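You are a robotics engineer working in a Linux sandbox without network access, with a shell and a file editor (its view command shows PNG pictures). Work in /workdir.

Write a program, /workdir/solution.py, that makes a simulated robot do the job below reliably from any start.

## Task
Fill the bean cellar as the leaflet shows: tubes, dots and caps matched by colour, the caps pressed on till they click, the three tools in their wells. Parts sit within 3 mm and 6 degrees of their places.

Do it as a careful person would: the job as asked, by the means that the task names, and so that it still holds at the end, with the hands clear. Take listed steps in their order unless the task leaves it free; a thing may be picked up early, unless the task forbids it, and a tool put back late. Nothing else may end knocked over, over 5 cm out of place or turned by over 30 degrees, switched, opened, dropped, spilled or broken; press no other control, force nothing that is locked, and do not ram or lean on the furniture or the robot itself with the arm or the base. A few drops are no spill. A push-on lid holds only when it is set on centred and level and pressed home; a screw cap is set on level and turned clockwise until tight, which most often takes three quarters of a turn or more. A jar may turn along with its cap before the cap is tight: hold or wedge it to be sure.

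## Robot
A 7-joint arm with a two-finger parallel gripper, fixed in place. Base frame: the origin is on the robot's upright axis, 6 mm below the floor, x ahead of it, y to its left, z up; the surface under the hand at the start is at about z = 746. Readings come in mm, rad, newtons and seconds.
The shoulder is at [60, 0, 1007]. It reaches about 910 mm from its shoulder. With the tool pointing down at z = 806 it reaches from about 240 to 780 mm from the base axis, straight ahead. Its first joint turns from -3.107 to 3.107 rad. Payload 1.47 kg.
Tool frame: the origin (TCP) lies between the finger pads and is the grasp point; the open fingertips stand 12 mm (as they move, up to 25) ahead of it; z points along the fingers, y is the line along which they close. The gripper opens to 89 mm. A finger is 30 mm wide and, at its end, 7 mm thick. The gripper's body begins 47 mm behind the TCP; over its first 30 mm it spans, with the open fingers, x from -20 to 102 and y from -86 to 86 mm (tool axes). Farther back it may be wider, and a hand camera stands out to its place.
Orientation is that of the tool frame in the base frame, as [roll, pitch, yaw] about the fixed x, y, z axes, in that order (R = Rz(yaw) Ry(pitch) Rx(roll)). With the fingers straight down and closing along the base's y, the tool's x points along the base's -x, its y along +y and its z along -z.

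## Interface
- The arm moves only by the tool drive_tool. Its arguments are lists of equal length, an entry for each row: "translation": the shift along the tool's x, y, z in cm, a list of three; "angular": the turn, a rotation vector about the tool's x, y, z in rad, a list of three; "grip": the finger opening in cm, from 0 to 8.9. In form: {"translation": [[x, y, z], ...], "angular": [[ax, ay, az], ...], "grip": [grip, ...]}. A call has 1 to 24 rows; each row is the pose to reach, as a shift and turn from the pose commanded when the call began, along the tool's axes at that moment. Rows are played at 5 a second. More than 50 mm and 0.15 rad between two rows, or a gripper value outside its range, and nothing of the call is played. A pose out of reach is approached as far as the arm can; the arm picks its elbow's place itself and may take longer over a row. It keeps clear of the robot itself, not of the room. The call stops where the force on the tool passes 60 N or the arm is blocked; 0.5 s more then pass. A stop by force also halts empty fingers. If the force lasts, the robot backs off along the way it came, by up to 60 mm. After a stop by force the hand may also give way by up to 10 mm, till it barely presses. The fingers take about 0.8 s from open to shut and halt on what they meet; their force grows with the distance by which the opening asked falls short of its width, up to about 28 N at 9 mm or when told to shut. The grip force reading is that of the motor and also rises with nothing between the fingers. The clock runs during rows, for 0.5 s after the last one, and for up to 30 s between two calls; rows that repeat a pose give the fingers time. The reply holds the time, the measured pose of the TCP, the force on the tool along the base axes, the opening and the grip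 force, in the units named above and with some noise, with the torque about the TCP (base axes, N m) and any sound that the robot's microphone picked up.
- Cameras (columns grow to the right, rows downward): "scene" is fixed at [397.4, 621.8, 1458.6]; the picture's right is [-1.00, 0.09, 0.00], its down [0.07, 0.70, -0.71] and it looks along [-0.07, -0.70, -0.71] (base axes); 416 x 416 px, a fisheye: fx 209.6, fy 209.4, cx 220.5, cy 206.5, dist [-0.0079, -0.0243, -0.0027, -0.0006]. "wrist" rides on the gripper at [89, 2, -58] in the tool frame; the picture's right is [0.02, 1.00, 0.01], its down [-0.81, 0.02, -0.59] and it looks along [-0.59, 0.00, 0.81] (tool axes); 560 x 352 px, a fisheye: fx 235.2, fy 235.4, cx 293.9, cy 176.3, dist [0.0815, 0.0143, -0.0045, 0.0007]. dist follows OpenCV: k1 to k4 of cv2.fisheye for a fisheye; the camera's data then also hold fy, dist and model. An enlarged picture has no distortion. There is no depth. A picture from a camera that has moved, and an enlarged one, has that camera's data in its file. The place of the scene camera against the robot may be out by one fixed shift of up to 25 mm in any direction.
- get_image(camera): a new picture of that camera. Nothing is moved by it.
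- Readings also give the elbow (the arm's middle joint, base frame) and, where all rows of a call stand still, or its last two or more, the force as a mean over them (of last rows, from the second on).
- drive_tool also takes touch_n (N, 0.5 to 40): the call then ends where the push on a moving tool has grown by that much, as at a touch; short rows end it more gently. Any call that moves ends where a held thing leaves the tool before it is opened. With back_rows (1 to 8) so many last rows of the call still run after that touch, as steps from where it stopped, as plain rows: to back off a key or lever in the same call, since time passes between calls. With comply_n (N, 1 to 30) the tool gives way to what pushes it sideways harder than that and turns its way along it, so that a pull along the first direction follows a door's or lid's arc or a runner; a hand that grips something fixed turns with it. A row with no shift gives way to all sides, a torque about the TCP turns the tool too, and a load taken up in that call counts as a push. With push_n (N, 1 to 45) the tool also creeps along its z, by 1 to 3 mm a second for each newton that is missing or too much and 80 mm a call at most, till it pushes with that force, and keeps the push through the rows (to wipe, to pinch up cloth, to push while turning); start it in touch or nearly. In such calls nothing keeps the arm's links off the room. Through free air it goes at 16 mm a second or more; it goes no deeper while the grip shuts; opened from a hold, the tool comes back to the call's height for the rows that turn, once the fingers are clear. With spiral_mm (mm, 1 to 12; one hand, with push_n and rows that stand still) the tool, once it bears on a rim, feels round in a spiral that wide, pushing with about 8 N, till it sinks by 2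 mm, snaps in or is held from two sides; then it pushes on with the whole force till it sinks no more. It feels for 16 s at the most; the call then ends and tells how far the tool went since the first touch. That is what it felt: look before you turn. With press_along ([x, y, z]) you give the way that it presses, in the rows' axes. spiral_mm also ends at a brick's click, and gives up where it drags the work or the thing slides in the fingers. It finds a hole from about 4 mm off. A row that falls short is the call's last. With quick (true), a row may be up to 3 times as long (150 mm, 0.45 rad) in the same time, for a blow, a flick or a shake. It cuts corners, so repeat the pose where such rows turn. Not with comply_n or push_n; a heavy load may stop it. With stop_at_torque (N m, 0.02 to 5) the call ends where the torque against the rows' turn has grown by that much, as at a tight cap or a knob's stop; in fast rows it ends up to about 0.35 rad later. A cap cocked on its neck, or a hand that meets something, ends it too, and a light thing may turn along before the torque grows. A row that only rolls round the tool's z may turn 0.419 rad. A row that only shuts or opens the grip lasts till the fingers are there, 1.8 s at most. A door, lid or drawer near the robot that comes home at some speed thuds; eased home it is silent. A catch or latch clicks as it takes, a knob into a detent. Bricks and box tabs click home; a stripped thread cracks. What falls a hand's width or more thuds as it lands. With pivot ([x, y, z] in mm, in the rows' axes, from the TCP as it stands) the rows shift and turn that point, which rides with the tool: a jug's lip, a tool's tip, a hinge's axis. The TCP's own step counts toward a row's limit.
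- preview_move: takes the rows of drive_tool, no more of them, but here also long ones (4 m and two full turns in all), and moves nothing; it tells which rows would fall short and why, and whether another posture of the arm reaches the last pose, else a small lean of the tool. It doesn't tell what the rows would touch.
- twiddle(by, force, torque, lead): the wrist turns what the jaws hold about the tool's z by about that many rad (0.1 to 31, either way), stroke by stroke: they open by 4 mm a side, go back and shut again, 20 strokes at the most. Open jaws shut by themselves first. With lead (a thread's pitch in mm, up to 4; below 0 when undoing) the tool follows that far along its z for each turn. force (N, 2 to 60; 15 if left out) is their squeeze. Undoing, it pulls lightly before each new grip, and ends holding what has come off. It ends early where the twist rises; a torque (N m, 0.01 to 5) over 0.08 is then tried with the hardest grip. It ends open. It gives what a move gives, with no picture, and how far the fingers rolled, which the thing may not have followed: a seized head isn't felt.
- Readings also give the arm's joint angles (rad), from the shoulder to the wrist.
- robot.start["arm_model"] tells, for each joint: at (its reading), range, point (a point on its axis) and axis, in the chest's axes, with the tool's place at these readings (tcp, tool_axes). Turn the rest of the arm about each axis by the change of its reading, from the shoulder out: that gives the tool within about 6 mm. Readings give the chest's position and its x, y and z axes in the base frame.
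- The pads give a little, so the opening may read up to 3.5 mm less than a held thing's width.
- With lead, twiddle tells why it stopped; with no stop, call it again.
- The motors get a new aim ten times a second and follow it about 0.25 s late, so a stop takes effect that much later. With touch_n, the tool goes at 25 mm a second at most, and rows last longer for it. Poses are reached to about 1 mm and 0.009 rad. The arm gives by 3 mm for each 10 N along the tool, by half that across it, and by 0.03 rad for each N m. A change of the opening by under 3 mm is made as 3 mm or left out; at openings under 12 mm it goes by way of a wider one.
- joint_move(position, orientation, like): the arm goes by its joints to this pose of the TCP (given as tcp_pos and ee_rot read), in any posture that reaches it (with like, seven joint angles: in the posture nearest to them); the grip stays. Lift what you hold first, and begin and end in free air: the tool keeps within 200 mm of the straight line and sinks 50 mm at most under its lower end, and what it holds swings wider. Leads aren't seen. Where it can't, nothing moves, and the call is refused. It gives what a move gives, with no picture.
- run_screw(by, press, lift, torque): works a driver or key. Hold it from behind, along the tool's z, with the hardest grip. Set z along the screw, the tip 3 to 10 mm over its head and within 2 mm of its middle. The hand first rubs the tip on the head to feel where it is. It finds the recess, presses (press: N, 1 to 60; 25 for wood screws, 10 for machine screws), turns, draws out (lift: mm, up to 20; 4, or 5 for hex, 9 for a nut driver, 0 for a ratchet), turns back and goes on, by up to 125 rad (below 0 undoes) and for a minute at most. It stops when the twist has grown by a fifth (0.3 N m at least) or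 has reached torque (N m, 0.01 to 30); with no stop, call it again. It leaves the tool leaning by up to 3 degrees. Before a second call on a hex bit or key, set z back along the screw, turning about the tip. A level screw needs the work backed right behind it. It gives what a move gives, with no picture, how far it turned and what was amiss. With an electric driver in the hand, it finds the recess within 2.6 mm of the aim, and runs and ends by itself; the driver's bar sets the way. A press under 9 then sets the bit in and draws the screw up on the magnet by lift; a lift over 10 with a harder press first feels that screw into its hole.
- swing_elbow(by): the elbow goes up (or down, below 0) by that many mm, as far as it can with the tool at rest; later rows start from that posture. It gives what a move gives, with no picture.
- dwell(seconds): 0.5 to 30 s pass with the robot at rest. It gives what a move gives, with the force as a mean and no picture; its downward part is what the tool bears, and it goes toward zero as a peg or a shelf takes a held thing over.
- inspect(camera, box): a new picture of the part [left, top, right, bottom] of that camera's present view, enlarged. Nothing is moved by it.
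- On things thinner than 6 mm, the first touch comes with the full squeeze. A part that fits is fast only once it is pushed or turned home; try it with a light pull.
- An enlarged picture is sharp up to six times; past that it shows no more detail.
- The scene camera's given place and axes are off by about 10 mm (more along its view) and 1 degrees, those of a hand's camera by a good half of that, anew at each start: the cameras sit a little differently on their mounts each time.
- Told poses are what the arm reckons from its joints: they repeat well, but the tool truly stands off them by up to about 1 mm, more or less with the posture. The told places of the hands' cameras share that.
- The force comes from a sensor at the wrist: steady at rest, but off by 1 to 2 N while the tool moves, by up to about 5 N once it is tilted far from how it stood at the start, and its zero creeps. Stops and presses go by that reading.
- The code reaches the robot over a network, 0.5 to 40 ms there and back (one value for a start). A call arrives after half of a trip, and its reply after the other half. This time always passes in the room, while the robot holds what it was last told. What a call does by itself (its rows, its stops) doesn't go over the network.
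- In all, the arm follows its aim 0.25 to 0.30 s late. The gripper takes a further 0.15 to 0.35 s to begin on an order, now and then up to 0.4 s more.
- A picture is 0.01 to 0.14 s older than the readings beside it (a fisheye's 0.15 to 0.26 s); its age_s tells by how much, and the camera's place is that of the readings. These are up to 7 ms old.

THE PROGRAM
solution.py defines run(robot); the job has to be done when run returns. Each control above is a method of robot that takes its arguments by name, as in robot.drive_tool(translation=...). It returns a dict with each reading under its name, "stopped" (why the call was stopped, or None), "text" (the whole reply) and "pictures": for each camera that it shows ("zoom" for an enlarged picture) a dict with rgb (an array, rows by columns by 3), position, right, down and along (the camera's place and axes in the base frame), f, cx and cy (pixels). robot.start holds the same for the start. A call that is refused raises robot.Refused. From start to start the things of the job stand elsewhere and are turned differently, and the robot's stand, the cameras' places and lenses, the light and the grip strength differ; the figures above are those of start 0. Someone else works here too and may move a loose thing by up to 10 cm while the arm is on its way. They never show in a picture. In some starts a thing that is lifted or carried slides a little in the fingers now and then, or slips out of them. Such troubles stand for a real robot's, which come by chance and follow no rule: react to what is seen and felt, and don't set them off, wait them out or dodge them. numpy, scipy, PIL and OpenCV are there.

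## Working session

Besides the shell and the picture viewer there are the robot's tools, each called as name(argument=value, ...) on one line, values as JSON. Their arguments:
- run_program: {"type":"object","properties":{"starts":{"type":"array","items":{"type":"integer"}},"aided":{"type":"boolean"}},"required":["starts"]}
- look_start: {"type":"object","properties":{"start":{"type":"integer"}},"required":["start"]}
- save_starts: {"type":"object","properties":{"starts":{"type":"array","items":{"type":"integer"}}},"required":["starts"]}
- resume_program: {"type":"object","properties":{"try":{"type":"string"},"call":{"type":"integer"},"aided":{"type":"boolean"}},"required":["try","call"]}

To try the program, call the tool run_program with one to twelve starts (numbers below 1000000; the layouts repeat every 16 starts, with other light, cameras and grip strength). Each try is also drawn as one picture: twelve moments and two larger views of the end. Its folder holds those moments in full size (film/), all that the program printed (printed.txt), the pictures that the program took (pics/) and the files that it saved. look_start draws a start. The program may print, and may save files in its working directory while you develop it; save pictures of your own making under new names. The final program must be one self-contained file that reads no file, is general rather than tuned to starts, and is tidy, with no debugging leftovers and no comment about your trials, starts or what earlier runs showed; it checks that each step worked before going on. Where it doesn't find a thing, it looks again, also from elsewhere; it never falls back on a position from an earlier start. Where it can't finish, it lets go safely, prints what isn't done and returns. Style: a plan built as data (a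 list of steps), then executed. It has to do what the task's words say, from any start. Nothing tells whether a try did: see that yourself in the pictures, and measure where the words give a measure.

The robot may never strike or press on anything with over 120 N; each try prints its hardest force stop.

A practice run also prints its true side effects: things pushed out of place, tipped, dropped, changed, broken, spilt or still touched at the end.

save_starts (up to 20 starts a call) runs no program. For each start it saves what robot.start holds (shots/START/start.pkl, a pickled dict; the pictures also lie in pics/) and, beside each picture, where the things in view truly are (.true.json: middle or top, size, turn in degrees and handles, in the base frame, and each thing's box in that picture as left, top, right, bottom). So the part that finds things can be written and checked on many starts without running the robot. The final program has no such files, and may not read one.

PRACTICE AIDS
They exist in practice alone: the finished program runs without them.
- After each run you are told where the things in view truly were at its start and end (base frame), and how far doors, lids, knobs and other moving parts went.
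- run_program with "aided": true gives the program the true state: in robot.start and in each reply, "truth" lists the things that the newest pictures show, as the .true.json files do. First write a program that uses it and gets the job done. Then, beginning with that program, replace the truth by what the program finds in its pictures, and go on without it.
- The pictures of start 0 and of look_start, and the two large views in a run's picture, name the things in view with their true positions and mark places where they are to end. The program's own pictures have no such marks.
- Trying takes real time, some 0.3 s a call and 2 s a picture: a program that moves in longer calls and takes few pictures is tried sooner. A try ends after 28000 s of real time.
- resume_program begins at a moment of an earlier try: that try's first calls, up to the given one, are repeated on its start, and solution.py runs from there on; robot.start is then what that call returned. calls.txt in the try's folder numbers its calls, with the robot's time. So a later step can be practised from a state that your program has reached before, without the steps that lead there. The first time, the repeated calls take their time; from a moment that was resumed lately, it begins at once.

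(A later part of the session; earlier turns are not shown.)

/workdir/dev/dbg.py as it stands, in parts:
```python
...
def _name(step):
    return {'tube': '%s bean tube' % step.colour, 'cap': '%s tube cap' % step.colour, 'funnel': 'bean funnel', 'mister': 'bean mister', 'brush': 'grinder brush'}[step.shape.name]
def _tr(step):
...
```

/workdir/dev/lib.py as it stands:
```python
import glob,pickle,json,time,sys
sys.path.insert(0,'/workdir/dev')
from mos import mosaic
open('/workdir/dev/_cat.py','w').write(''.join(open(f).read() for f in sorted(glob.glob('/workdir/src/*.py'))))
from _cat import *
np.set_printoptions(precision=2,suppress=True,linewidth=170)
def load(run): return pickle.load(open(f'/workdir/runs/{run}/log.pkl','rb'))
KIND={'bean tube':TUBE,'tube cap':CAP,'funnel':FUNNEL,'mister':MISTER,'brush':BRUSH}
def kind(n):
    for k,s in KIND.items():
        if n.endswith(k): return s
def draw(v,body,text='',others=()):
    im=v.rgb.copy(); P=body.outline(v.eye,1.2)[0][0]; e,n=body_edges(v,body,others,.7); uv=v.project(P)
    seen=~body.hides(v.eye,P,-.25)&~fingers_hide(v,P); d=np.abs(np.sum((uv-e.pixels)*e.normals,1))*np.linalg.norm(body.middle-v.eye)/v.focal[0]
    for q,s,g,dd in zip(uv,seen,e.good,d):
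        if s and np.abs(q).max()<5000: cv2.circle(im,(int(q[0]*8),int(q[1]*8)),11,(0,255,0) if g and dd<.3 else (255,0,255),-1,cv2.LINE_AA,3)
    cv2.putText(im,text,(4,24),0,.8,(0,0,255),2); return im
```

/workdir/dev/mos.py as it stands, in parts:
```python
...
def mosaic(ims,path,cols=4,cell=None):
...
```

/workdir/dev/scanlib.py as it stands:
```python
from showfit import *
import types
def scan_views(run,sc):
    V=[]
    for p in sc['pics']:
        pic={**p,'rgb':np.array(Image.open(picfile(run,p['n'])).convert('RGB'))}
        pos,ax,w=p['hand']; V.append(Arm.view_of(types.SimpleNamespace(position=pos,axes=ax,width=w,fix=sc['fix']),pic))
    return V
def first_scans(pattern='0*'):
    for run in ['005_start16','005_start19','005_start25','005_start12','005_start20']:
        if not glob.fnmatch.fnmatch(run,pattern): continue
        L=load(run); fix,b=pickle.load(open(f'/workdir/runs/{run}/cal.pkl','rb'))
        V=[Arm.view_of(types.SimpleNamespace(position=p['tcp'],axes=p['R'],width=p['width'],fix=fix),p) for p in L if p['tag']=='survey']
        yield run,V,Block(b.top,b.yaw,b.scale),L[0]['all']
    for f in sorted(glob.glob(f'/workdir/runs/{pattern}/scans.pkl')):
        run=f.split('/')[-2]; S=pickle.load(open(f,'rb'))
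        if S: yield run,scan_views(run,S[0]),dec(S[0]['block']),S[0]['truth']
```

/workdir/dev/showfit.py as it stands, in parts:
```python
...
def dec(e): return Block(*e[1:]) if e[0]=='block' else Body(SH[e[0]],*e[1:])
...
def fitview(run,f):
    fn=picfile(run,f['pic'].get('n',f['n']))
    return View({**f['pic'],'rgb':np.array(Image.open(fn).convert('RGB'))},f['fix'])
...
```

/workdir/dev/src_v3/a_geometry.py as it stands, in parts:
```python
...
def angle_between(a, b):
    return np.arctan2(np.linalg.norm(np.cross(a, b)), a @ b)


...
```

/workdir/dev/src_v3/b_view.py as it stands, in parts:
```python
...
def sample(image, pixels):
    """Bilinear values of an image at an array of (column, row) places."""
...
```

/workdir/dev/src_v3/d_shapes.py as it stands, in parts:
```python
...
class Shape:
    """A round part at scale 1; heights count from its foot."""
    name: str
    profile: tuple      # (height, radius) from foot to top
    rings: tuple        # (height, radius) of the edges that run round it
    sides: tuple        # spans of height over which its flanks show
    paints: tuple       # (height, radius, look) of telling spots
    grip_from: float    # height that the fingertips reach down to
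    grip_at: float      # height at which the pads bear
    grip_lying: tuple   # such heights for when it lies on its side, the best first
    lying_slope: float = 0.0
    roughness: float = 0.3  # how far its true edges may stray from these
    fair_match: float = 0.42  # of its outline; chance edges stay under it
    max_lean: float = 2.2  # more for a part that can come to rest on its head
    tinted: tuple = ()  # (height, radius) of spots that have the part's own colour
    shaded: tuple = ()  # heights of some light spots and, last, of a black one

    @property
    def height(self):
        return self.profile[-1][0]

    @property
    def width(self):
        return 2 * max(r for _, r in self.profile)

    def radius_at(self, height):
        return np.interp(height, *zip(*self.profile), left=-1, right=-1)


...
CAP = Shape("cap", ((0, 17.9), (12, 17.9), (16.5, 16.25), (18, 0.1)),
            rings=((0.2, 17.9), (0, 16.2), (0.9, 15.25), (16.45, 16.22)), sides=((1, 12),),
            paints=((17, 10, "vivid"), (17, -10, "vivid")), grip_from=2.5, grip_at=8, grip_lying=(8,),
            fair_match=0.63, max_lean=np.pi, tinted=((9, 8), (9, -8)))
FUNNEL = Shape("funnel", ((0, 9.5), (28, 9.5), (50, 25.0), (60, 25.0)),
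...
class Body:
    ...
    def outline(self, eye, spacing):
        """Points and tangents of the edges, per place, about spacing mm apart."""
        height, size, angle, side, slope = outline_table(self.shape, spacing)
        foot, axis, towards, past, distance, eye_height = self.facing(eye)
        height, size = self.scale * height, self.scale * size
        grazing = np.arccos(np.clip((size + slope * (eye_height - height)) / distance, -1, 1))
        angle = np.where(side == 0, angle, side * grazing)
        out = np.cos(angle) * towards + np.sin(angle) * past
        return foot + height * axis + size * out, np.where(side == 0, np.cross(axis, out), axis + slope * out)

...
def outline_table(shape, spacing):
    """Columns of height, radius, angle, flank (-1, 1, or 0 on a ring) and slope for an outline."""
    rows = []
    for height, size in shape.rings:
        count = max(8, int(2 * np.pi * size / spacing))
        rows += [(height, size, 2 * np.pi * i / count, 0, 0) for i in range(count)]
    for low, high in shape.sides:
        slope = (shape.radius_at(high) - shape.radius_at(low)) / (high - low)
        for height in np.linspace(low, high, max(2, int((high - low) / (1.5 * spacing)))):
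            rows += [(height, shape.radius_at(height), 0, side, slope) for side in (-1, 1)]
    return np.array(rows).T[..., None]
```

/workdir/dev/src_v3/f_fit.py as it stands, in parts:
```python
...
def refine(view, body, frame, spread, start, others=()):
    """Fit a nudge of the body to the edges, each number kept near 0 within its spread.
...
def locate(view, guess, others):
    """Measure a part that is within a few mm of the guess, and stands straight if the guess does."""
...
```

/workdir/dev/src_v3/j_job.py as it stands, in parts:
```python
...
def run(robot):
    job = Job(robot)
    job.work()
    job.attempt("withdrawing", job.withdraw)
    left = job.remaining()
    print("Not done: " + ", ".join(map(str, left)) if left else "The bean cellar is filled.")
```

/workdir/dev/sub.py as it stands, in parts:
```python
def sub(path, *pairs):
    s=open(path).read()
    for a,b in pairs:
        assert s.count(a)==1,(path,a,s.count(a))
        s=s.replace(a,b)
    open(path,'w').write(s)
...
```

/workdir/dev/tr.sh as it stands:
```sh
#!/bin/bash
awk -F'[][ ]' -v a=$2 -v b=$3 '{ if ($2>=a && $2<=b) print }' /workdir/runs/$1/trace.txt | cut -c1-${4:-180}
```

```bash
cd /workdir && cat src/f_fit.py; cat dev/showfit.py | head -40; python3 dev/showfit.py 035_start167:61,035_start167:63,035_start167:65,035_start161:42,035_start169:44,035_start169:108
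```

```text
# ---------------------------------------------------------------- measuring parts


def nudged(body, frame, by):
    """The body shifted by[:3] along the frame's axes and leant by[3:] (degrees) about its x and y."""
    by = np.asarray(by, float)
    axis = Rotation.from_rotvec(np.radians(by[..., 3:]) @ frame[:, :2].T).apply(body.axis)
    pivot = body.at(body.shape.grip_at) + by[..., :3] @ frame.T
    return replace(body, foot=pivot - body.scale * body.shape.grip_at * axis, axis=axis)


def body_edges(view, body, others, span):
    """Edges near the body's outline; also which of the outline's points should show."""
    points, tangents = (part[0] for part in body.outline(view.eye, 1.2))
    outward = unit(np.cross(tangents, view.eye - points))
    pixels, step, offsets, colours = edge_profiles(view, points, outward, span)
    slope = ndimage.gaussian_filter1d(np.sqrt(colours), 4.5 / span, axis=1, order=1) * 30 / span
    offset, height = crest(np.linalg.norm(slope, axis=2) * np.exp(-(offsets / span) ** 2), offsets)
    seen = np.all((pixels > 3) & (pixels < view.size - 4), 1)
    seen &= ~body.hides(view.eye, points, -0.25) & ~fingers_hide(view, points)
    for other in others:
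        seen &= ~other.hides(view.eye, points, 1.0)
    along = unit(view.project(points + 0.1 * tangents) - pixels)
    return Edges(pixels + step * offset[:, None], along[:, ::-1] * (1, -1), seen & (height > 0.7)), seen


def shade_score(view, trials):
    """Per trial place: how much darker the black spot is than the lightest (0 to 1; 1 if seen end on)."""
    values = []
    for height in trials.shape.shaded:
        pixels = view.project(trials.paint_points(view.eye, height, trials.shape.radius_at(height)))
        values.append(sample(view.rgb, pixels).max(2).mean(1) + 3)
    side_on = np.linalg.norm(np.cross(trials.axis, unit(view.eye - trials.middle)), axis=-1)
    return np.maximum(ramp(np.max(values, 0) / values[-1], 1.2, 2.0), ramp(side_on, 0.45, 0.35))


def colour_weight(view, trials):
    return 0.4 + 0.6 * (shade_score if trials.shape.shaded else tint_score)(view, trials)


def extent(normals):
    """The number of edge points, counted less the more they all run the same way."""
    return 2 * np.sqrt(max(np.linalg.det(normals.T @ normals), 0))


def refine(view, body, frame, spread, start, others=()):
    """Fit a nudge of the body to the edges, each number kept near 0 within its spread.

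    Returns the fitted body and its match: the share of its outline that lies on an edge.
    """
    by = np.asarray(start, float)
    pixels_per_mm = view.pixels_per_mm(body.middle)
    for span in (2.0, 1.2, 0.7):
        edges, seen = body_edges(view, nudged(body, frame, by), others, span)
        if edges.good.sum() < 20:
            return nudged(body, frame, by), 0.0

        def misfit(x):
            return edges.misfit(view, nudged(body, frame, x).outline(view.eye, 1.2)[0][0]) / pixels_per_mm

        def cost(x):
            error = misfit(x) / (0.2 * span)
            return np.concatenate([0.35 * np.sign(error) * np.sqrt(np.log1p(error ** 2)), x / spread])

        by = least_squares(cost, by, method="lm", diff_step=1e-4, max_nfev=90).x
    fitted, roughness = nudged(body, frame, by), body.shape.roughness
    found = unit(sample(edge_field(view, 1.2 * roughness * pixels_per_mm), edges.pixels))
    on_edge = (np.abs(misfit(by)) < roughness) & (agreement(found, edges.normals)[edges.good] > 0.75)
    share = extent(edges.normals[edges.good][on_edge]) / max(extent(edges.normals[seen]), 55)
    return fitted, share * colour_weight(view, fitted)[0]


def unobstructed(view, body, others):
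    """The view without the parts that stand in front of the body."""
    outline = body.shown_outline(view.eye)
    return view.without([other.skin() for other in others
                         if isinstance(other, Body) and other.hides(view.eye, outline, 0.0).any()])


def likely_places(views, guess, others):
    """The two places that suit all the views best, for a part that is near the guess but may be turned otherwise."""
    views = [unobstructed(view, guess, others) for view in views]
    fields = [edge_field(view, view.pixels_per_mm(guess.middle)) for view in views]

    def best(trials):
        scores = sum(outline_score(view, edges, trials) for view, edges in zip(views, fields))
        return scores.max(), trials.pick(scores.argmax())

    def polish(body):
        for size in (2.0, 2.0, 1.0, 1.0):
            score, body = best(nudged(body, body.frame, size * lattice(*[(-1, 0, 1)] * 3, *[(-3, 0, 3)] * 2)))
        return score, body

    shifts = lattice(*[np.arange(-7.5, 7.6, 2.5)] * 2, np.arange(-9, 9.1, 3))
    rough = [best(replace(body, foot=body.foot + shifts)) for body in guess.lookalikes()]
    return [body for _, body in best_distinct([polish(body) for _, body in best_distinct(rough, 8, 4)], 2, 4)]


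def measure(view, body, frame, nudges, spread, others=()):
    """Try the nudges on the body, refine the best few and return the best fit with its share."""
    view, trials = unobstructed(view, body, others), nudged(body, frame, nudges)
    edges = edge_field(view, 0.6 * view.pixels_per_mm(body.middle))
    scores = outline_score(view, edges, trials, 3.5) * colour_weight(view, trials)
    fits = []
    for _ in range(4):
        start = nudges[scores.argmax()]
        scores[np.abs(nudges - start).max(1) < 2.5] = -1
        fits.append(refine(view, body, frame, spread, start + 1e-2, others))
    return max(fits, key=lambda fit: fit[1])


def locate(view, guess, others):
    """Measure a part that is within a few mm of the guess, and stands straight if the guess does."""
    if guess.slant < 0.02:
        ticks = np.arange(-6, 6.1, 1.5)
        nudges, lean = lattice(ticks, ticks, (-4, 0, 4), [0], [0]), 0.3
    else:
        ticks = np.arange(-4.5, 4.6, 1.5)
        nudges, lean = lattice(ticks, ticks, ticks, (-5, 0, 5), (-5, 0, 5)), 10
    return measure(view, guess, guess.frame, nudges, np.array([10, 10, 10, lean, lean]), others)


def weigh(views, guess, others):
    """How much the views speak for a part near the guess, and the best (match, view, body) among them."""
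    evidence, best = 0.0, (guess.shape.fair_match, None, guess)
    for view in views:
        body, match = locate(view, best[2], others)
        evidence += max(match - guess.shape.fair_match, -0.15) * len(body.shown_outline(view.eye))
        best = max(best, (match, view, body), key=lambda fit: fit[0])
    return evidence, best


def settle(view, body, level, others):
    """Measure the body again, given that it rests at this height; the farther off that is, the worse the match."""
    body = body.straight() if body.slant < 0.07 else body
    sight, rise = body.middle - view.eye, level - body.bottom
    guess = replace(body, foot=body.foot + sight * rise / min(sight[2], -50))
    body, match = refine(view, guess, np.eye(3), np.array([10, 10, 0.05, 0.1, 0.1]), np.full(5, 0.01), others)
    return body, match - 0.02 * abs(rise)


import sys; sys.path.insert(0,'/workdir/dev')
from lib import *
import pickle
from PIL import Image
SH={s.name:s for s in (TUBE,CAP,FUNNEL,MISTER,BRUSH)}
def dec(e): return Block(*e[1:]) if e[0]=='block' else Body(SH[e[0]],*e[1:])
def picfile(run,n):
    ns=[int(l.split()[0]) for l in open(f'/workdir/runs/{run}/calls.txt') if 'inspect' in l or 'get_image' in l]
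    fs=sorted([p for p in glob.glob(f'/workdir/runs/{run}/pics/*.png') if not p.split('/')[-1].startswith('000_')],key=lambda p:int(p.split('/')[-1].split('_')[0]))
    assert len(ns)==len(fs),(len(ns),len(fs))
    return fs[ns.index(n)]
def fitview(run,f):
    fn=picfile(run,f['pic'].get('n',f['n']))
    return View({**f['pic'],'rgb':np.array(Image.open(fn).convert('RGB'))},f['fix'])
if __name__=='__main__':
    ims=[]
    for a in sys.argv[1:]:
        run,ns=a.split(':'); fits=pickle.load(open(f'/workdir/runs/{run}/fits.pkl','rb'))
        for n in ns.split(','):
            raw=n.endswith('r'); n=int(n.rstrip('r'))
            f=[f for f in fits if f['n']==n][-1]; v=fitview(run,f)
            ims.append(v.rgb if raw else draw(v,dec(f['fit']),'%.2f'%f['share'],[dec(o) for o in f['others']]))
    mosaic(ims,'/tmp/m.png',min(len(ims),4),400)Traceback (most recent call last):
  File "/workdir/dev/showfit.py", line 18, in <module>
    run,ns=a.split(':'); fits=pickle.load(open(f'/workdir/runs/{run}/fits.pkl','rb'))
    ^^^^^^
ValueError: too many values to unpack (expected 2)
```

View /tmp/m.png

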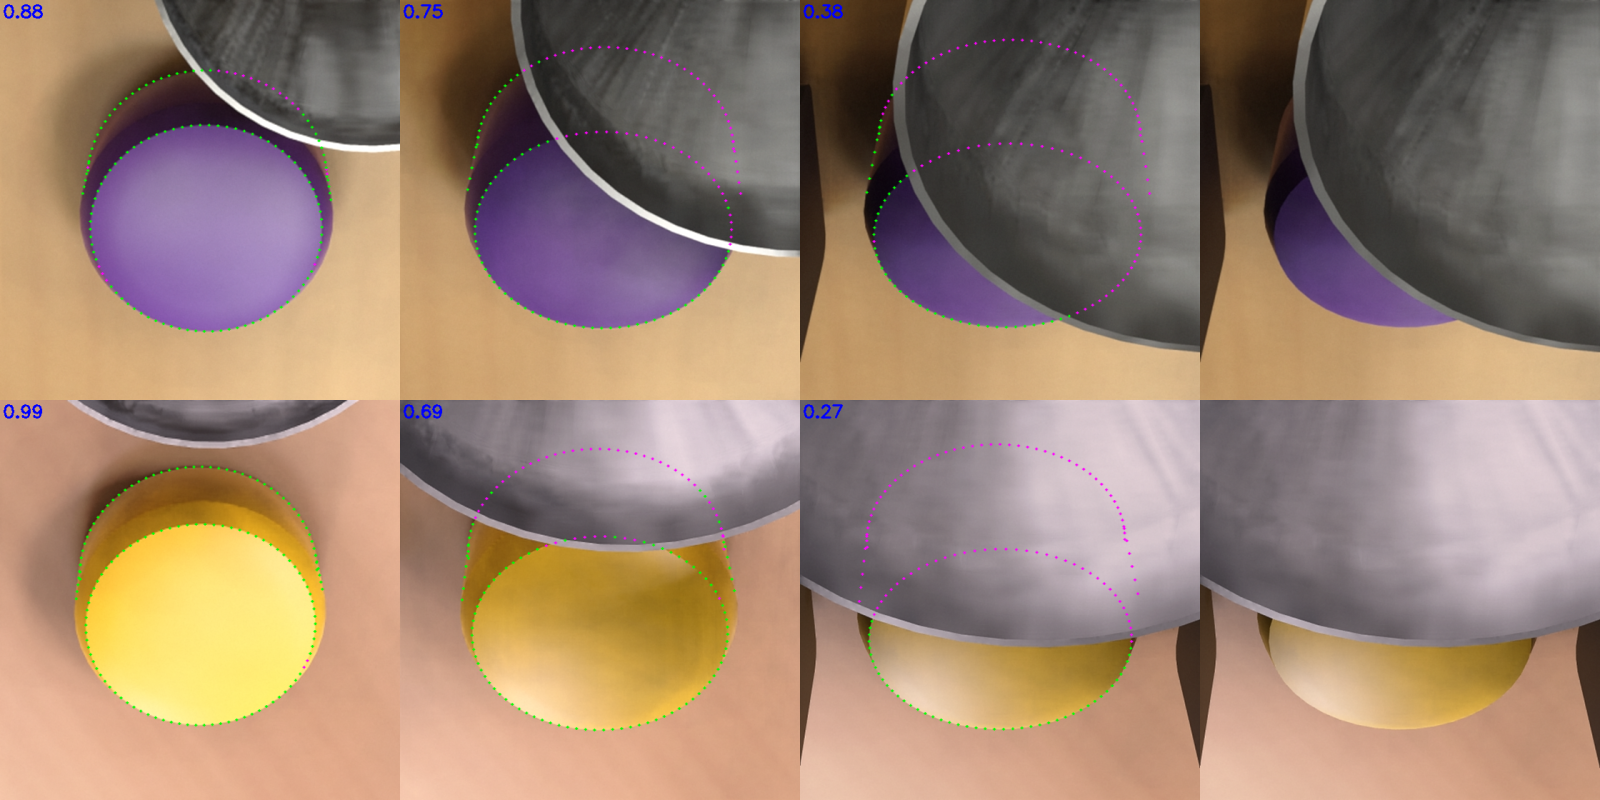

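```bash
cd /workdir && python3 dev/showfit.py 035_start167:61,63,63r,107 035_start161:116 035_start169:44,108,152 && dev/tr.sh 035_start167 100 108 150 | grep measure; dev/tr.sh 035_start161 110 117 150 | grep measure;  dev/tr.sh 035_start169 38 45 150 | grep measure; dev/tr.sh 035_start169 104 109 150 | grep measure; dev/tr.sh 035_start169 145 153 150 | grep measure
```

```text
[103 197s] measure reach_for cap 0.89 d [-0.1  0.6  1.1] ax [ 0. -0.] mid [424.4 262.1 750.3] /180 T[425 262 751]/180
[105 202s] measure reach_for cap 0.91 d [0.  0.3 0.8] ax [-0.   0.1] mid [424.4 261.9 749.7] /180 T[425 262 751]/180
[107 206s] measure reach_for cap 0.42 d [-3.9 -2.9 -1.4] ax [-0.  0.] mid [422.4 266.5 751.9] /180 T[425 262 751]/180
[112 219s] measure reach_for cap 0.88 d [-0.   0.3 -0.1] ax [-0.  -0.1] mid [325.7 510.6 765.8] /180 T[326 510 766]/180
[114 224s] measure reach_for cap 0.90 d [ 0.1 -0.1  1.2] ax [0.2 0.2] mid [325.7 510.5 764.4] /180 T[326 510 766]/180
[116 226s] measure reach_for cap 0.42 d [-0.1  0.2 -0. ] ax [0.1 0. ] mid [325.6 510.7 764.4] /180 T[326 510 766]/180
[40 72s] measure reach_for cap 0.94 d [ 0.6 -0.8  0.1] ax [-0.  0.] mid [217.6 430.7 759.3] /0 T[218 432 760]/0
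[42 77s] measure reach_for cap 0.72 d [ 0.2 -0.6  4.7] ax [-0.1  0.1] mid [217.8 430.1 764.4] /0 T[218 432 760]/0
[44 79s] measure reach_for cap 0.96 d [-0.   1.1  4.1] ax [0. 0.] mid [217.8 431.2 768.6] /0 T[218 432 760]/0
[106 208s] measure reach_for cap 0.94 d [ 0.4 -0.3 -0.1] ax [-0.1 -0. ] mid [122.7 422.4 759.1] /0 T[123 424 760]/0
[108 212s] measure reach_for cap 0.61 d [-0.   0.   5.4] ax [0.1 0. ] mid [122.7 422.4 765.1] /0 T[123 424 760]/0
[148 294s] measure reach_for cap 0.91 d [-0.1 -0.1  0.4] ax [ 0. -0.] mid [149.7 374.3 759.5] /180 T[150 375 760]/180
[150 298s] measure reach_for cap 0.90 d [ 0.1 -0.2 -0.2] ax [0. 0.] mid [149.8 374.5 760. ] /180 T[150 375 760]/180
[152 301s] measure reach_for cap 0.63 d [ 0.3  0.5 -0.1] ax [0.2 0.1] mid [149.5 375.1 759.9] /180 T[150 375 760]/180
```

View /tmp/m.png

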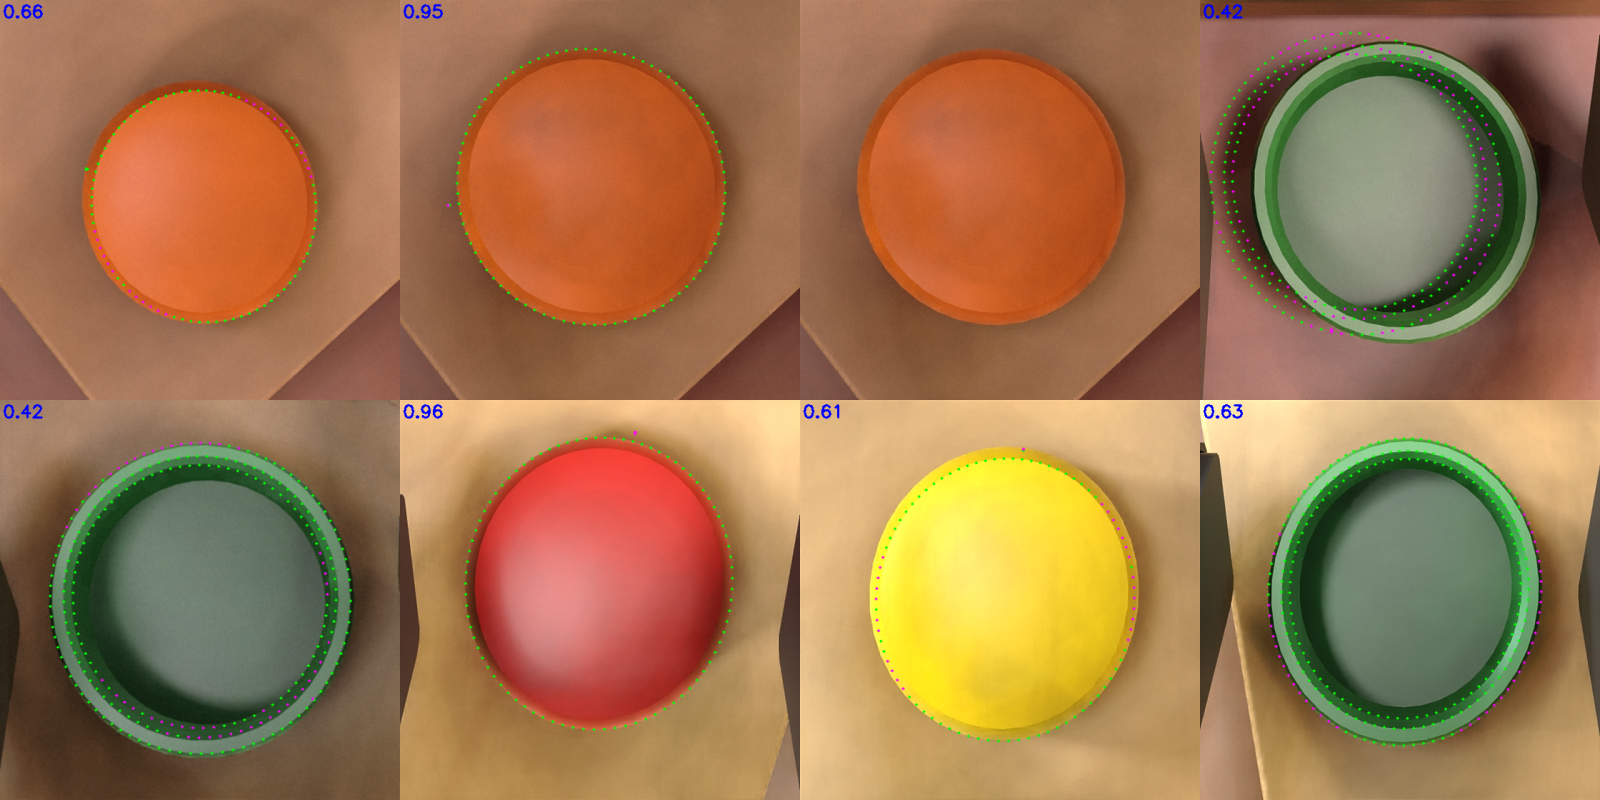

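```bash
cd /workdir && sed -n 1,176p src/e_match.py; cat dev/lib.py | head -40; cat dev/t23.py | head -50; nproc
```

```text
# ---------------------------------------------------------------- finding parts

COLOURS = ("red", "orange", "yellow", "green", "blue", "purple")
COLOUR_WHEEL = (-3, 21, 46, 122, 218, 269, 357, 381)  # their angles, and once more round to orange


def hue_and_saturation(colours):
    """Hues count from 0 to 6 here, one for each step from a colour to the next."""
    converted = cv2.cvtColor(colours.astype(np.float32), cv2.COLOR_RGB2HSV)
    return np.interp(converted[..., 0], COLOUR_WHEEL, range(8)), converted[..., 1]


def hue_gap(a, b):
    return np.abs((a - b + 3) % 6 - 3)


def hue_of(sightings):
    """The prevailing hue at points in views."""
    colours = []
    for view, points in sightings:
        pixels = view.project(points)
        colours += list(sample(view.rgb.astype(np.float32), pixels)[view.shows(pixels)])
    if not colours:
        return np.nan
    (hue,), (saturation,) = hue_and_saturation(np.array([colours]))
    return hue[np.argmin(np.minimum(hue_gap(hue[:, None], hue), 0.8) @ saturation ** 2)]


def colour_names(hues):
    """Give each hue a different one of the colour names."""
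    gaps = np.nan_to_num(hue_gap(np.array(hues)[:, None], np.arange(6)), nan=1.5)
    return [COLOURS[column] for column in linear_sum_assignment(np.minimum(gaps, 1.5) ** 2)[1]]


def edge_field(view, blur):
    """The edges' direction at each pixel, as a doubled angle whose length nears 1 on a clear edge."""
    smooth = cv2.GaussianBlur(np.sqrt(view.rgb.astype(np.float32)), (0, 0), blur)
    dx, dy = (blur * cv2.Sobel(smooth, cv2.CV_32F, *order, scale=1 / 8) for order in ((1, 0), (0, 1)))
    xx, yy, xy = (dx * dx).sum(2), (dy * dy).sum(2), (dx * dy).sum(2)
    return np.dstack([xx - yy, 2 * xy]) / (xx + yy + 0.08)[..., None]


def agreement(found, normals):
    """How well the edges found face the way of the normals: from 1, to -1 at right angles."""
    x, y = normals[..., 0], normals[..., 1]
    return found[..., 0] * (x * x - y * y) + found[..., 1] * 2 * x * y


def paint_maps(view):
    """For each look that a spot can have, how well each pixel of a wide view has it (0 to 1)."""
    colour = cv2.GaussianBlur(view.rgb.astype(np.float32), (0, 0), 0.8) + 4
    around = cv2.medianBlur(np.ascontiguousarray(view.rgb), 71).astype(np.float32) + 4
    value = colour.max(2)
    saturation = 1 - colour.min(2) / value
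    unlike = np.linalg.norm(unit(colour) - unit(around), axis=2)
    grey = ramp(saturation, 0.45, 0.25)
    return {"dark": ramp(value / around.max(2), 0.9, 0.6),
            "vivid": ramp(saturation, 0.2, 0.45) * ramp(unlike, 0.02, 0.12) * ramp(value, 25, 50),
            "grey": grey * ramp(unlike, 0.03, 0.12),
            "pale": grey * ramp(colour.min(2) / around.min(2), 0.7, 1.1),
            "warm": ramp(1 - colour[..., 2] / colour[..., 0], 0.25, 0.5)}


def novelty(view, earlier):
    """How much each pixel differs from all near it in an earlier view from the same place (0 to 1)."""
    now, then = (np.sqrt(cv2.GaussianBlur(v.rgb.astype(np.float32), (0, 0), 0.8) + 8) for v in (view, earlier))
    then *= np.median(now / then, (0, 1))
    near = np.ones((3, 3), np.uint8)
    return ramp(np.maximum(now - cv2.dilate(then, near), cv2.erode(then, near) - now).max(2), 0.3, 1.0)


def paint_score(view, maps, trials):
    """Per trial place: how well its telling spots match, and whether the view shows them."""
    score, shown = 1.0, True
    for height, size, look in trials.shape.paints:
        pixels = view.project(trials.paint_points(view.eye, height, size))
        score = score * sample(maps[look], pixels).mean(1)
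        shown = shown & view.shows(pixels).all(1)
    score = score ** (1 / len(trials.shape.paints))
    if "new" in maps:
        spine = trials.at(np.linspace(0.2, 0.8, 4)[:, None, None] * trials.shape.height)
        score = (0.4 + 0.6 * score) * sample(maps["new"], view.project(spine)).mean(0)
    return score, shown


def tint_score(view, trials):
    """Per trial place: how well the part's own colour shows where it should (0 to 1)."""
    if trials.hue is None:
        return np.ones(len(np.atleast_2d(trials.foot)))
    points = np.concatenate([trials.paint_points(view.eye, *spot) for spot in trials.shape.tinted], 1)
    pixels = view.project(points)
    hue, saturation = hue_and_saturation(sample(view.rgb, pixels))
    match, shown = ramp(hue_gap(hue, trials.hue), 0.75, 0.45) * ramp(saturation, 0.1, 0.25), view.shows(pixels)
    return ramp((np.sum(match * shown, 1) + 0.2) / (shown.sum(1) + 0.3), 0.0, 0.8)


def outline_score(view, edges, trials, spacing=6.0):
    """Per trial place: how well the picture's edges follow the outline (up to 1)."""
    points, tangents = trials.outline(view.eye, spacing)
    *_, distance, height = trials.facing(view.eye)
    _, firsts, groups = np.unique(np.rint(np.arctan2(height, distance).ravel() / 0.1),
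                                  return_index=True, return_inverse=True)
    seen = ~np.array([trials.pick(i).hides(view.eye, points[i], -0.3) for i in firsts])[groups]
    pixels = view.project(points)
    agree = -agreement(sample(edges, pixels), unit(view.project(points + 0.2 * tangents) - pixels))
    shown = seen & view.shows(pixels)
    return np.sum(agree * shown, 1) / np.maximum(shown.sum(1), 0.5 * seen.sum(1) + 1)


class Survey:
    """Wide views of the table, searched together.

    Known things are left out of them.  Given earlier views from the same places, only what has changed counts.
    """

    def __init__(self, views, known, earlier=()):
        self.layers = []
        for view, before in itertools.zip_longest(views, earlier):
            free = view.cover([body.skin() for body in known]) == 0
            maps = {**paint_maps(view), **({"new": novelty(view, before)} if before else {})}
            self.layers.append((view, {look: free * values for look, values in maps.items()}, edge_field(view, 1.2)))

    def stirred(self, ground):
        """Those points on the ground over which more than one view shows a change."""
        votes = 0.0
        for view, maps, _ in self.layers:
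            pixels = view.project(ground + np.array([12, 30, 55])[:, None, None] * UP)
            votes = votes + view.shows(pixels) * sample(maps["new"], pixels)
        return ground[votes.max(0) >= min(1.5, votes.max())]

    def score(self, trials, outlines):
        total, weight = 0.0, 0.5
        for view, maps, edges in self.layers:
            score, shown = paint_score(view, maps, trials)
            score = score * tint_score(view, trials)
            if outlines:
                score = score * outline_score(view, edges, trials)
            nearness = shown * np.minimum(1.0, (450 / np.linalg.norm(trials.foot - view.eye, axis=1)) ** 4)
            total, weight = total + score * nearness, weight + nearness
        return total / weight

    def search(self, trials, count):
        """The best-matching distinct places among the trials, as (score, body)."""
        likely = trials.pick(np.argsort(-self.score(trials, False))[:len(trials.foot) // 15 + 1])
        scores = self.score(likely, True)
        found = []
        while len(found) < count and scores.max() > 0:
            found.append((scores.max(), likely.pick(scores.argmax())))
            scores[np.linalg.norm((likely.middle - found[-1][1].middle)[:, :2], axis=1) < 26] = 0
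        return found

    def polish(self, body, free):
        """Slide the body, or move it every way if it is free, till it matches best; gives (score, body)."""
        ticks = np.array([0, -1, 1])
        nudges = lattice(ticks, ticks, *((ticks, 3 * ticks, 3 * ticks) if free else ([0], [0], [0])))
        for size in (3, 3, 3, 1.5, 1.5, 0.8):
            trials = nudged(body, body.frame, size * nudges)
            scores = self.score(trials, True)
            body = trials.pick(scores.argmax())
        return scores.max(), body

    def hue(self, body):
        height, size, _ = body.shape.paints[0]
        return hue_of([(view, body.paint_points(view.eye, height, size)[0]) for view, _, _ in self.layers])


def best_distinct(scored, count, apart):
    """The best of (score, body) pairs, leaving out those with both ends near a better one's."""
    kept = []
    for score, body in sorted(scored, key=lambda entry: -entry[0]):
        ends = np.array([[0], [body.shape.height]])
        if all(np.linalg.norm(body.at(ends) - other.at(ends), axis=1).max() > apart for _, other in kept):
            kept.append((score, body))
    return kept[:count]


import glob,pickle,json,time,sys
sys.path.insert(0,'/workdir/dev')
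from mos import mosaic
open('/workdir/dev/_cat.py','w').write(''.join(open(f).read() for f in sorted(glob.glob('/workdir/src/*.py'))))
from _cat import *
np.set_printoptions(precision=2,suppress=True,linewidth=170)
def load(run): return pickle.load(open(f'/workdir/runs/{run}/log.pkl','rb'))
KIND={'bean tube':TUBE,'tube cap':CAP,'funnel':FUNNEL,'mister':MISTER,'brush':BRUSH}
def kind(n):
    for k,s in KIND.items():
        if n.endswith(k): return s
def draw(v,body,text='',others=()):
    im=v.rgb.copy(); P=body.outline(v.eye,1.2)[0][0]; e,n=body_edges(v,body,others,.7); uv=v.project(P)
    seen=~body.hides(v.eye,P,-.25)&~fingers_hide(v,P); d=np.abs(np.sum((uv-e.pixels)*e.normals,1))*np.linalg.norm(body.middle-v.eye)/v.focal[0]
    for q,s,g,dd in zip(uv,seen,e.good,d):
        if s and np.abs(q).max()<5000: cv2.circle(im,(int(q[0]*8),int(q[1]*8)),11,(0,255,0) if g and dd<.3 else (255,0,255),-1,cv2.LINE_AA,3)
    cv2.putText(im,text,(4,24),0,.8,(0,0,255),2); return im
from scanlib import *
from multiprocessing import Pool
def one(run):
    out=[]
    try: F=pickle.load(open(f'/workdir/runs/{run}/fits.pkl','rb'))
    except Exception: return out
    first={}
    for f in F:
        if f['where']!='reach_for' or f['share']<0.5 or f['fit'][0] in('cap','funnel'): continue
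        body=dec(f['fit']); others=[dec(o) for o in f['others']]; blk=others[-1]
        if body.lean>0.05 or not isinstance(blk,Block): continue
        t=[t for n,t in f['truth'].items() if kind(n) is body.shape and np.linalg.norm(np.subtract(t['centre'],body.middle))<12]
        if not t: continue
        v=fitview(run,f); levels=blk.table_z+body.scale*np.array(RESTING_HEIGHTS)
        fits=[(settle(v,body,l,others),abs(l-body.bottom)) for l in levels if abs(l-body.bottom)<9]
        out.append((body.shape.name,[(b.middle[2]-t[0]['centre'][2],m,d) for (b,m),d in fits],(body.middle[2]-t[0]['centre'][2],f['share'])))
    return out
runs=[r.split('/')[-1] for r in sorted(glob.glob('/workdir/runs/02[3456]_*'))]
with Pool(6) as p: R=sum(p.map(one,runs),[])
pickle.dump(R,open('/tmp/t23.pkl','wb'))
for k in (0,0.005,0.01,0.015,0.02,0.03):
    row=[]
    for name in ('tube','mister','brush'):
        e=np.array([max([(m-k*d,z) for z,m,d in fits]+[(free[1]-0.1,free[0])])[1] for n,fits,free in R if n==name])
        row.append('%s n=%d >3:%d rms %.2f'%(name,len(e),(abs(e)>3).sum(),np.sqrt(np.mean(e**2))))
    print(k,*row,sep=' | ')
2
```

```bash
cd /workdir && cat > dev/t24.py <<'E'
from scanlib import *
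from multiprocessing import Pool
import random
V={'old':CAP,'ring':replace(CAP,rings=CAP.rings+((12,17.9),)),'ring+tint':replace(CAP,rings=CAP.rings+((12,17.9),),tinted=((9,8),(9,-8),(9,14.5),(9,-14.5)))}
def one(run):
    out=[]
    try: F=pickle.load(open(f'/workdir/runs/{run}/fits.pkl','rb'))
    except Exception: return out
    F=[f for f in F if f['fit'][0]=='cap' and f['where'] in('reach_for','confirm','verify')]
    random.seed(1)
    if not run.startswith(('035','030')): F=random.sample(F,min(len(F),10 if run.startswith('029') else 22))
    else: F=[f for f in F if f['where']=='reach_for'][:30]
    for f in F:
        g=dec(f['guess']); others=[dec(o) for o in f['others']]
        try: v=fitview(run,f)
        except Exception: continue
        t=f['truth'].get('%s tube cap'%f['step'].split()[0])
        if run.startswith('029'):
            if f['share']<.63: continue
            t=dict(centre=dec(f['fit']).middle,tilt=0)
        there=t is not None and np.linalg.norm(np.subtract(t['centre'],g.middle))<14
        right=there and abs(t['tilt']-np.degrees(g.lean))<8
        r=[]
        for s in V.values():
            b,m=locate(v,replace(g,shape=s),others); r.append((m,np.linalg.norm(b.middle-t['centre']) if there else 99))
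        out.append((run,f['n'],f['where'],there,right,np.degrees(g.lean),np.degrees(angle_between(v.eye-g.middle,g.axis)),r))
    return out
runs=[r.split('/')[-1] for r in sorted(glob.glob('/workdir/runs/02[4569]_*')+glob.glob('/workdir/runs/03[05]_*'))]
with Pool(2) as p: R=sum(p.map(one,runs,1),[])
pickle.dump(R,open('/tmp/t24.pkl','wb'))
def rep(name,sel):
    S=[r for r in R if sel(r)]
    if not S: return
    print(name,len(S))
    for i,k in enumerate(V):
        m=np.array([r[-1][i][0] for r in S]); e=np.array([r[-1][i][1] for r in S])
        print('   %-10s match pct0/2/10/50/90/100'%k,np.percentile(m,[0,2,10,50,90,100]),'<.63:',(m<.63).sum(),'<.55:',(m<.55).sum(),'err>3:',(e>3).sum(),'med %.1f'%np.median(e))
rep('upright slant',lambda r:r[4] and r[5]<5 and r[6]>18 and r[2]!='verify')
rep('verify',lambda r:r[4] and r[5]<5 and r[6]>18 and r[2]=='verify')
rep('upright top',lambda r:r[4] and r[5]<5 and r[6]<=18)
rep('inverted',lambda r:r[4] and r[5]>175)
rep('leaning',lambda r:r[4] and 5<r[5]<175)
rep('wrong turn',lambda r:r[3] and not r[4])
rep('absent',lambda r:not r[3])
E
cd dev && time timeout 570 python3 t24.py
```

```text
real	9m30.007s
user	0m0.446s
sys	0m0.054s
```

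```bash
cd /workdir/dev && pkill -f t24.py; cat scanlib.py | head -20; OMP_NUM_THREADS=1 OPENBLAS_NUM_THREADS=1 timeout 100 python3 - <<'E'
from scanlib import *
run='035_start167'
F=pickle.load(open(f'/workdir/runs/{run}/fits.pkl','rb'))
F=[f for f in F if f['fit'][0]=='cap' and f['where'] in('reach_for','confirm','verify')]
for f in F[:3]:
    t=time.time(); v=fitview(run,f); t1=time.time(); print(locate(v,dec(f['guess']),[dec(o) for o in f['others']])[1],t1-t,time.time()-t1)
print(len(glob.glob('/workdir/runs/02[4569]_*')))
E
```

```text
from showfit import *
import types
def scan_views(run,sc):
    V=[]
    for p in sc['pics']:
        pic={**p,'rgb':np.array(Image.open(picfile(run,p['n'])).convert('RGB'))}
        pos,ax,w=p['hand']; V.append(Arm.view_of(types.SimpleNamespace(position=pos,axes=ax,width=w,fix=sc['fix']),pic))
    return V
def first_scans(pattern='0*'):
    for run in ['005_start16','005_start19','005_start25','005_start12','005_start20']:
        if not glob.fnmatch.fnmatch(run,pattern): continue
        L=load(run); fix,b=pickle.load(open(f'/workdir/runs/{run}/cal.pkl','rb'))
        V=[Arm.view_of(types.SimpleNamespace(position=p['tcp'],axes=p['R'],width=p['width'],fix=fix),p) for p in L if p['tag']=='survey']
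        yield run,V,Block(b.top,b.yaw,b.scale),L[0]['all']
    for f in sorted(glob.glob(f'/workdir/runs/{pattern}/scans.pkl')):
        run=f.split('/')[-2]; S=pickle.load(open(f,'rb'))
        if S: yield run,scan_views(run,S[0]),dec(S[0]['block']),S[0]['truth']
0.9349491197447525 0.019756793975830078 0.5477685928344727
0.9550511524246189 0.012920379638671875 0.5008618831634521
0.9549615720864113 0.012548685073852539 0.609182596206665
36
```

```bash
cd /workdir/dev && sed -i "s/10 if run.startswith('029') else 22/8 if run.startswith('029') else 16/" t24.py && OMP_NUM_THREADS=1 OPENBLAS_NUM_THREADS=1 python3 t24.py > /tmp/t24.out 2>&1; cat /tmp/t24.out
```

```text
upright slant 212
   old        match pct0/2/10/50/90/100 [0.89 0.9  0.92 0.96 0.98 1.  ] <.63: 0 <.55: 0 err>3: 0 med 0.7
   ring       match pct0/2/10/50/90/100 [0.78 0.79 0.81 0.95 0.99 1.  ] <.63: 0 <.55: 0 err>3: 0 med 0.8
   ring+tint  match pct0/2/10/50/90/100 [0.78 0.79 0.82 0.95 0.99 1.  ] <.63: 0 <.55: 0 err>3: 0 med 0.8
verify 91
   old        match pct0/2/10/50/90/100 [0.72 0.84 0.9  0.94 0.97 0.99] <.63: 0 <.55: 0 err>3: 1 med 0.4
   ring       match pct0/2/10/50/90/100 [0.66 0.75 0.8  0.89 0.94 0.98] <.63: 0 <.55: 0 err>3: 1 med 0.5
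   ring+tint  match pct0/2/10/50/90/100 [0.66 0.75 0.8  0.89 0.94 0.98] <.63: 0 <.55: 0 err>3: 1 med 0.5
upright top 84
   old        match pct0/2/10/50/90/100 [0.61 0.66 0.81 0.94 0.96 0.98] <.63: 1 <.55: 0 err>3: 21 med 1.4
   ring       match pct0/2/10/50/90/100 [0.78 0.88 0.92 0.97 0.98 0.99] <.63: 0 <.55: 0 err>3: 1 med 1.3
   ring+tint  match pct0/2/10/50/90/100 [0.78 0.88 0.92 0.97 0.98 0.99] <.63: 0 <.55: 0 err>3: 1 med 1.3
inverted 79
   old        match pct0/2/10/50/90/100 [0.42 0.47 0.68 0.86 0.95 0.98] <.63: 5 <.55: 3 err>3: 3 med 0.9
   ring       match pct0/2/10/50/90/100 [0.42 0.47 0.69 0.86 0.95 0.98] <.63: 4 <.55: 3 err>3: 2 med 0.9
   ring+tint  match pct0/2/10/50/90/100 [0.54 0.58 0.74 0.87 0.95 0.98] <.63: 3 <.55: 1 err>3: 1 med 0.9
leaning 8
   old        match pct0/2/10/50/90/100 [0.55 0.55 0.56 0.75 0.89 0.92] <.63: 2 <.55: 0 err>3: 2 med 1.3
   ring       match pct0/2/10/50/90/100 [0.49 0.49 0.51 0.67 0.96 0.96] <.63: 4 <.55: 2 err>3: 1 med 1.0
   ring+tint  match pct0/2/10/50/90/100 [0.49 0.49 0.51 0.67 0.96 0.96] <.63: 4 <.55: 2 err>3: 1 med 1.0
wrong turn 74
   old        match pct0/2/10/50/90/100 [0.06 0.22 0.44 0.55 0.86 0.98] <.63: 51 <.55: 36 err>3: 56 med 3.9
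   ring       match pct0/2/10/50/90/100 [0.05 0.23 0.45 0.62 0.83 0.99] <.63: 41 <.55: 17 err>3: 54 med 4.1
   ring+tint  match pct0/2/10/50/90/100 [0.05 0.22 0.45 0.62 0.83 0.99] <.63: 41 <.55: 17 err>3: 53 med 4.0
absent 86
   old        match pct0/2/10/50/90/100 [0.   0.   0.   0.15 0.78 0.98] <.63: 75 <.55: 73 err>3: 86 med 99.0
   ring       match pct0/2/10/50/90/100 [0.   0.   0.01 0.16 0.86 0.99] <.63: 74 <.55: 74 err>3: 86 med 99.0
   ring+tint  match pct0/2/10/50/90/100 [0.   0.   0.01 0.15 0.86 0.99] <.63: 74 <.55: 74 err>3: 86 med 99.0
```

```bash
cd /workdir && python3 - <<'E'
import sys; sys.path.insert(0,'dev')
from sub import *
sub('src/d_shapes.py',
('''    lying_slope: float = 0.0
''','''    blunt_rings: tuple = ()  # edges that show only on the far side, against the background
    lying_slope: float = 0.0
'''),
('''            fair_match=0.63, max_lean=np.pi, tinted=((9, 8), (9, -8)))''',
'''            blunt_rings=((12, 17.9),), fair_match=0.63, max_lean=np.pi, tinted=((9, 8), (9, -8), (9, 14.5), (9, -14.5)))'''),
('''        angle = np.where(side == 0, angle, side * grazing)
''','''        angle = angle + side * grazing
'''),
('np.where(side == 0, np.cross(axis, out), axis + slope * out)','np.where(np.abs(side) < 1, np.cross(axis, out), axis + slope * out)'),
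('''    """Columns of height, radius, angle, flank (-1, 1, or 0 on a ring) and slope for an outline."""
    rows = []
    for height, size in shape.rings:
        count = max(8, int(2 * np.pi * size / spacing))
        rows += [(height, size, 2 * np.pi * i / count, 0, 0) for i in range(count)]
''','''    """Columns of height, radius, angle, share of the grazing angle (-1 or 1 on a flank) and slope for an outline."""
    rows = []
    for ring in shape.rings + shape.blunt_rings:
        count = max(8, int(2 * np.pi * ring[1] / spacing))
        rows += [(*ring, 2 * np.pi * way, 1 - 2 * way if ring in shape.blunt_rings else 0, 0)
                 for way in (np.arange(count) + 0.5) / count]
'''))
sub('dev/t24.py',("V={'old':CAP,'ring':replace(CAP,rings=CAP.rings+((12,17.9),)),'ring+tint':replace(CAP,rings=CAP.rings+((12,17.9),),tinted=((9,8),(9,-8),(9,14.5),(9,-14.5)))}",
"V={'blunt':CAP,'tint2':replace(CAP,tinted=((9,13.5),(9,-13.5)))}"))
E
cd dev && OMP_NUM_THREADS=1 OPENBLAS_NUM_THREADS=1 python3 t24.py > /tmp/t24.out 2>&1; cat /tmp/t24.out
```

```text
upright slant 212
   blunt      match pct0/2/10/50/90/100 [0.84 0.87 0.89 0.96 0.99 1.  ] <.63: 0 <.55: 0 err>3: 1 med 0.8
   tint2      match pct0/2/10/50/90/100 [0.84 0.87 0.89 0.96 0.99 1.  ] <.63: 0 <.55: 0 err>3: 1 med 0.8
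verify 91
   blunt      match pct0/2/10/50/90/100 [0.68 0.77 0.83 0.9  0.94 0.97] <.63: 0 <.55: 0 err>3: 1 med 0.5
   tint2      match pct0/2/10/50/90/100 [0.68 0.75 0.81 0.9  0.94 0.97] <.63: 0 <.55: 0 err>3: 1 med 0.5
upright top 84
   blunt      match pct0/2/10/50/90/100 [0.76 0.87 0.93 0.97 0.98 1.  ] <.63: 0 <.55: 0 err>3: 1 med 1.4
   tint2      match pct0/2/10/50/90/100 [0.76 0.87 0.93 0.97 0.98 1.  ] <.63: 0 <.55: 0 err>3: 1 med 1.4
inverted 79
   blunt      match pct0/2/10/50/90/100 [0.55 0.57 0.72 0.87 0.95 0.99] <.63: 3 <.55: 1 err>3: 2 med 1.0
   tint2      match pct0/2/10/50/90/100 [0.6  0.65 0.73 0.87 0.95 0.99] <.63: 1 <.55: 0 err>3: 2 med 1.0
leaning 8
   blunt      match pct0/2/10/50/90/100 [0.53 0.54 0.56 0.77 0.9  0.95] <.63: 2 <.55: 1 err>3: 2 med 1.4
   tint2      match pct0/2/10/50/90/100 [0.53 0.54 0.56 0.77 0.9  0.95] <.63: 2 <.55: 1 err>3: 2 med 1.4
wrong turn 74
   blunt      match pct0/2/10/50/90/100 [0.05 0.21 0.43 0.58 0.84 0.99] <.63: 51 <.55: 28 err>3: 50 med 4.0
   tint2      match pct0/2/10/50/90/100 [0.05 0.21 0.43 0.58 0.84 0.99] <.63: 51 <.55: 28 err>3: 51 med 4.0
absent 86
   blunt      match pct0/2/10/50/90/100 [0.   0.   0.01 0.17 0.83 1.  ] <.63: 75 <.55: 74 err>3: 86 med 99.0
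   tint2      match pct0/2/10/50/90/100 [0.   0.   0.01 0.16 0.83 1.  ] <.63: 75 <.55: 74 err>3: 86 med 99.0
```

```bash
cd /workdir/dev && cat > t25.py <<'E'
from scanlib import *
import random
random.seed(2)
items=[]
for run in ['029_start161','029_start163','029_start166','029_start170']:
    F=pickle.load(open(f'/workdir/runs/{run}/fits.pkl','rb'))
    for w in ('reach_for','verify','line_up'):
        items+=[(run,f) for f in random.sample([f for f in F if f['fit'][0]=='cap' and f['where']==w and f['share']>.7],2)]
ims=[]
views=[fitview(r,f) for r,f in items]
for rings in [(),((11,17.9),),((12,17.9),),((12.7,17.9),),((13.5,17.9),),((14.3,17.9),),((13,17.7),)]:
    m=[];d=[]
    for (run,f),v in zip(items,views):
        b=replace(dec(f['fit']),shape=replace(CAP,blunt_rings=rings)); o=[dec(o) for o in f['others']]
        r=refine(v,b,np.eye(3),np.array([10,10,10,.3,.3]),np.full(5,.01),o); m.append(r[1]); d.append(np.linalg.norm(r[0].foot-b.foot))
        if rings==((12,17.9),): ims.append(draw(v,r[0],'%.2f'%r[1],o))
    print(rings,np.array(m).reshape(4,3,2).mean((0,2)),np.array(d).reshape(4,3,2).mean((0,2)))
mosaic(ims[::3],'/tmp/m.png',4,400)
E
OMP_NUM_THREADS=1 python3 t25.py
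```

```text
Traceback (most recent call last):
  File "/workdir/dev/t25.py", line 8, in <module>
    items+=[(run,f) for f in random.sample([f for f in F if f['fit'][0]=='cap' and f['where']==w and f['share']>.7],2)]
                             ~~~~~~~~~~~~~^^^^^^^^^^^^^^^^^^^^^^^^^^^^^^^^^^^^^^^^^^^^^^^^^^^^^^^^^^^^^^^^^^^^^^^^^^^^
ValueError: Sample larger than population or is negative
```

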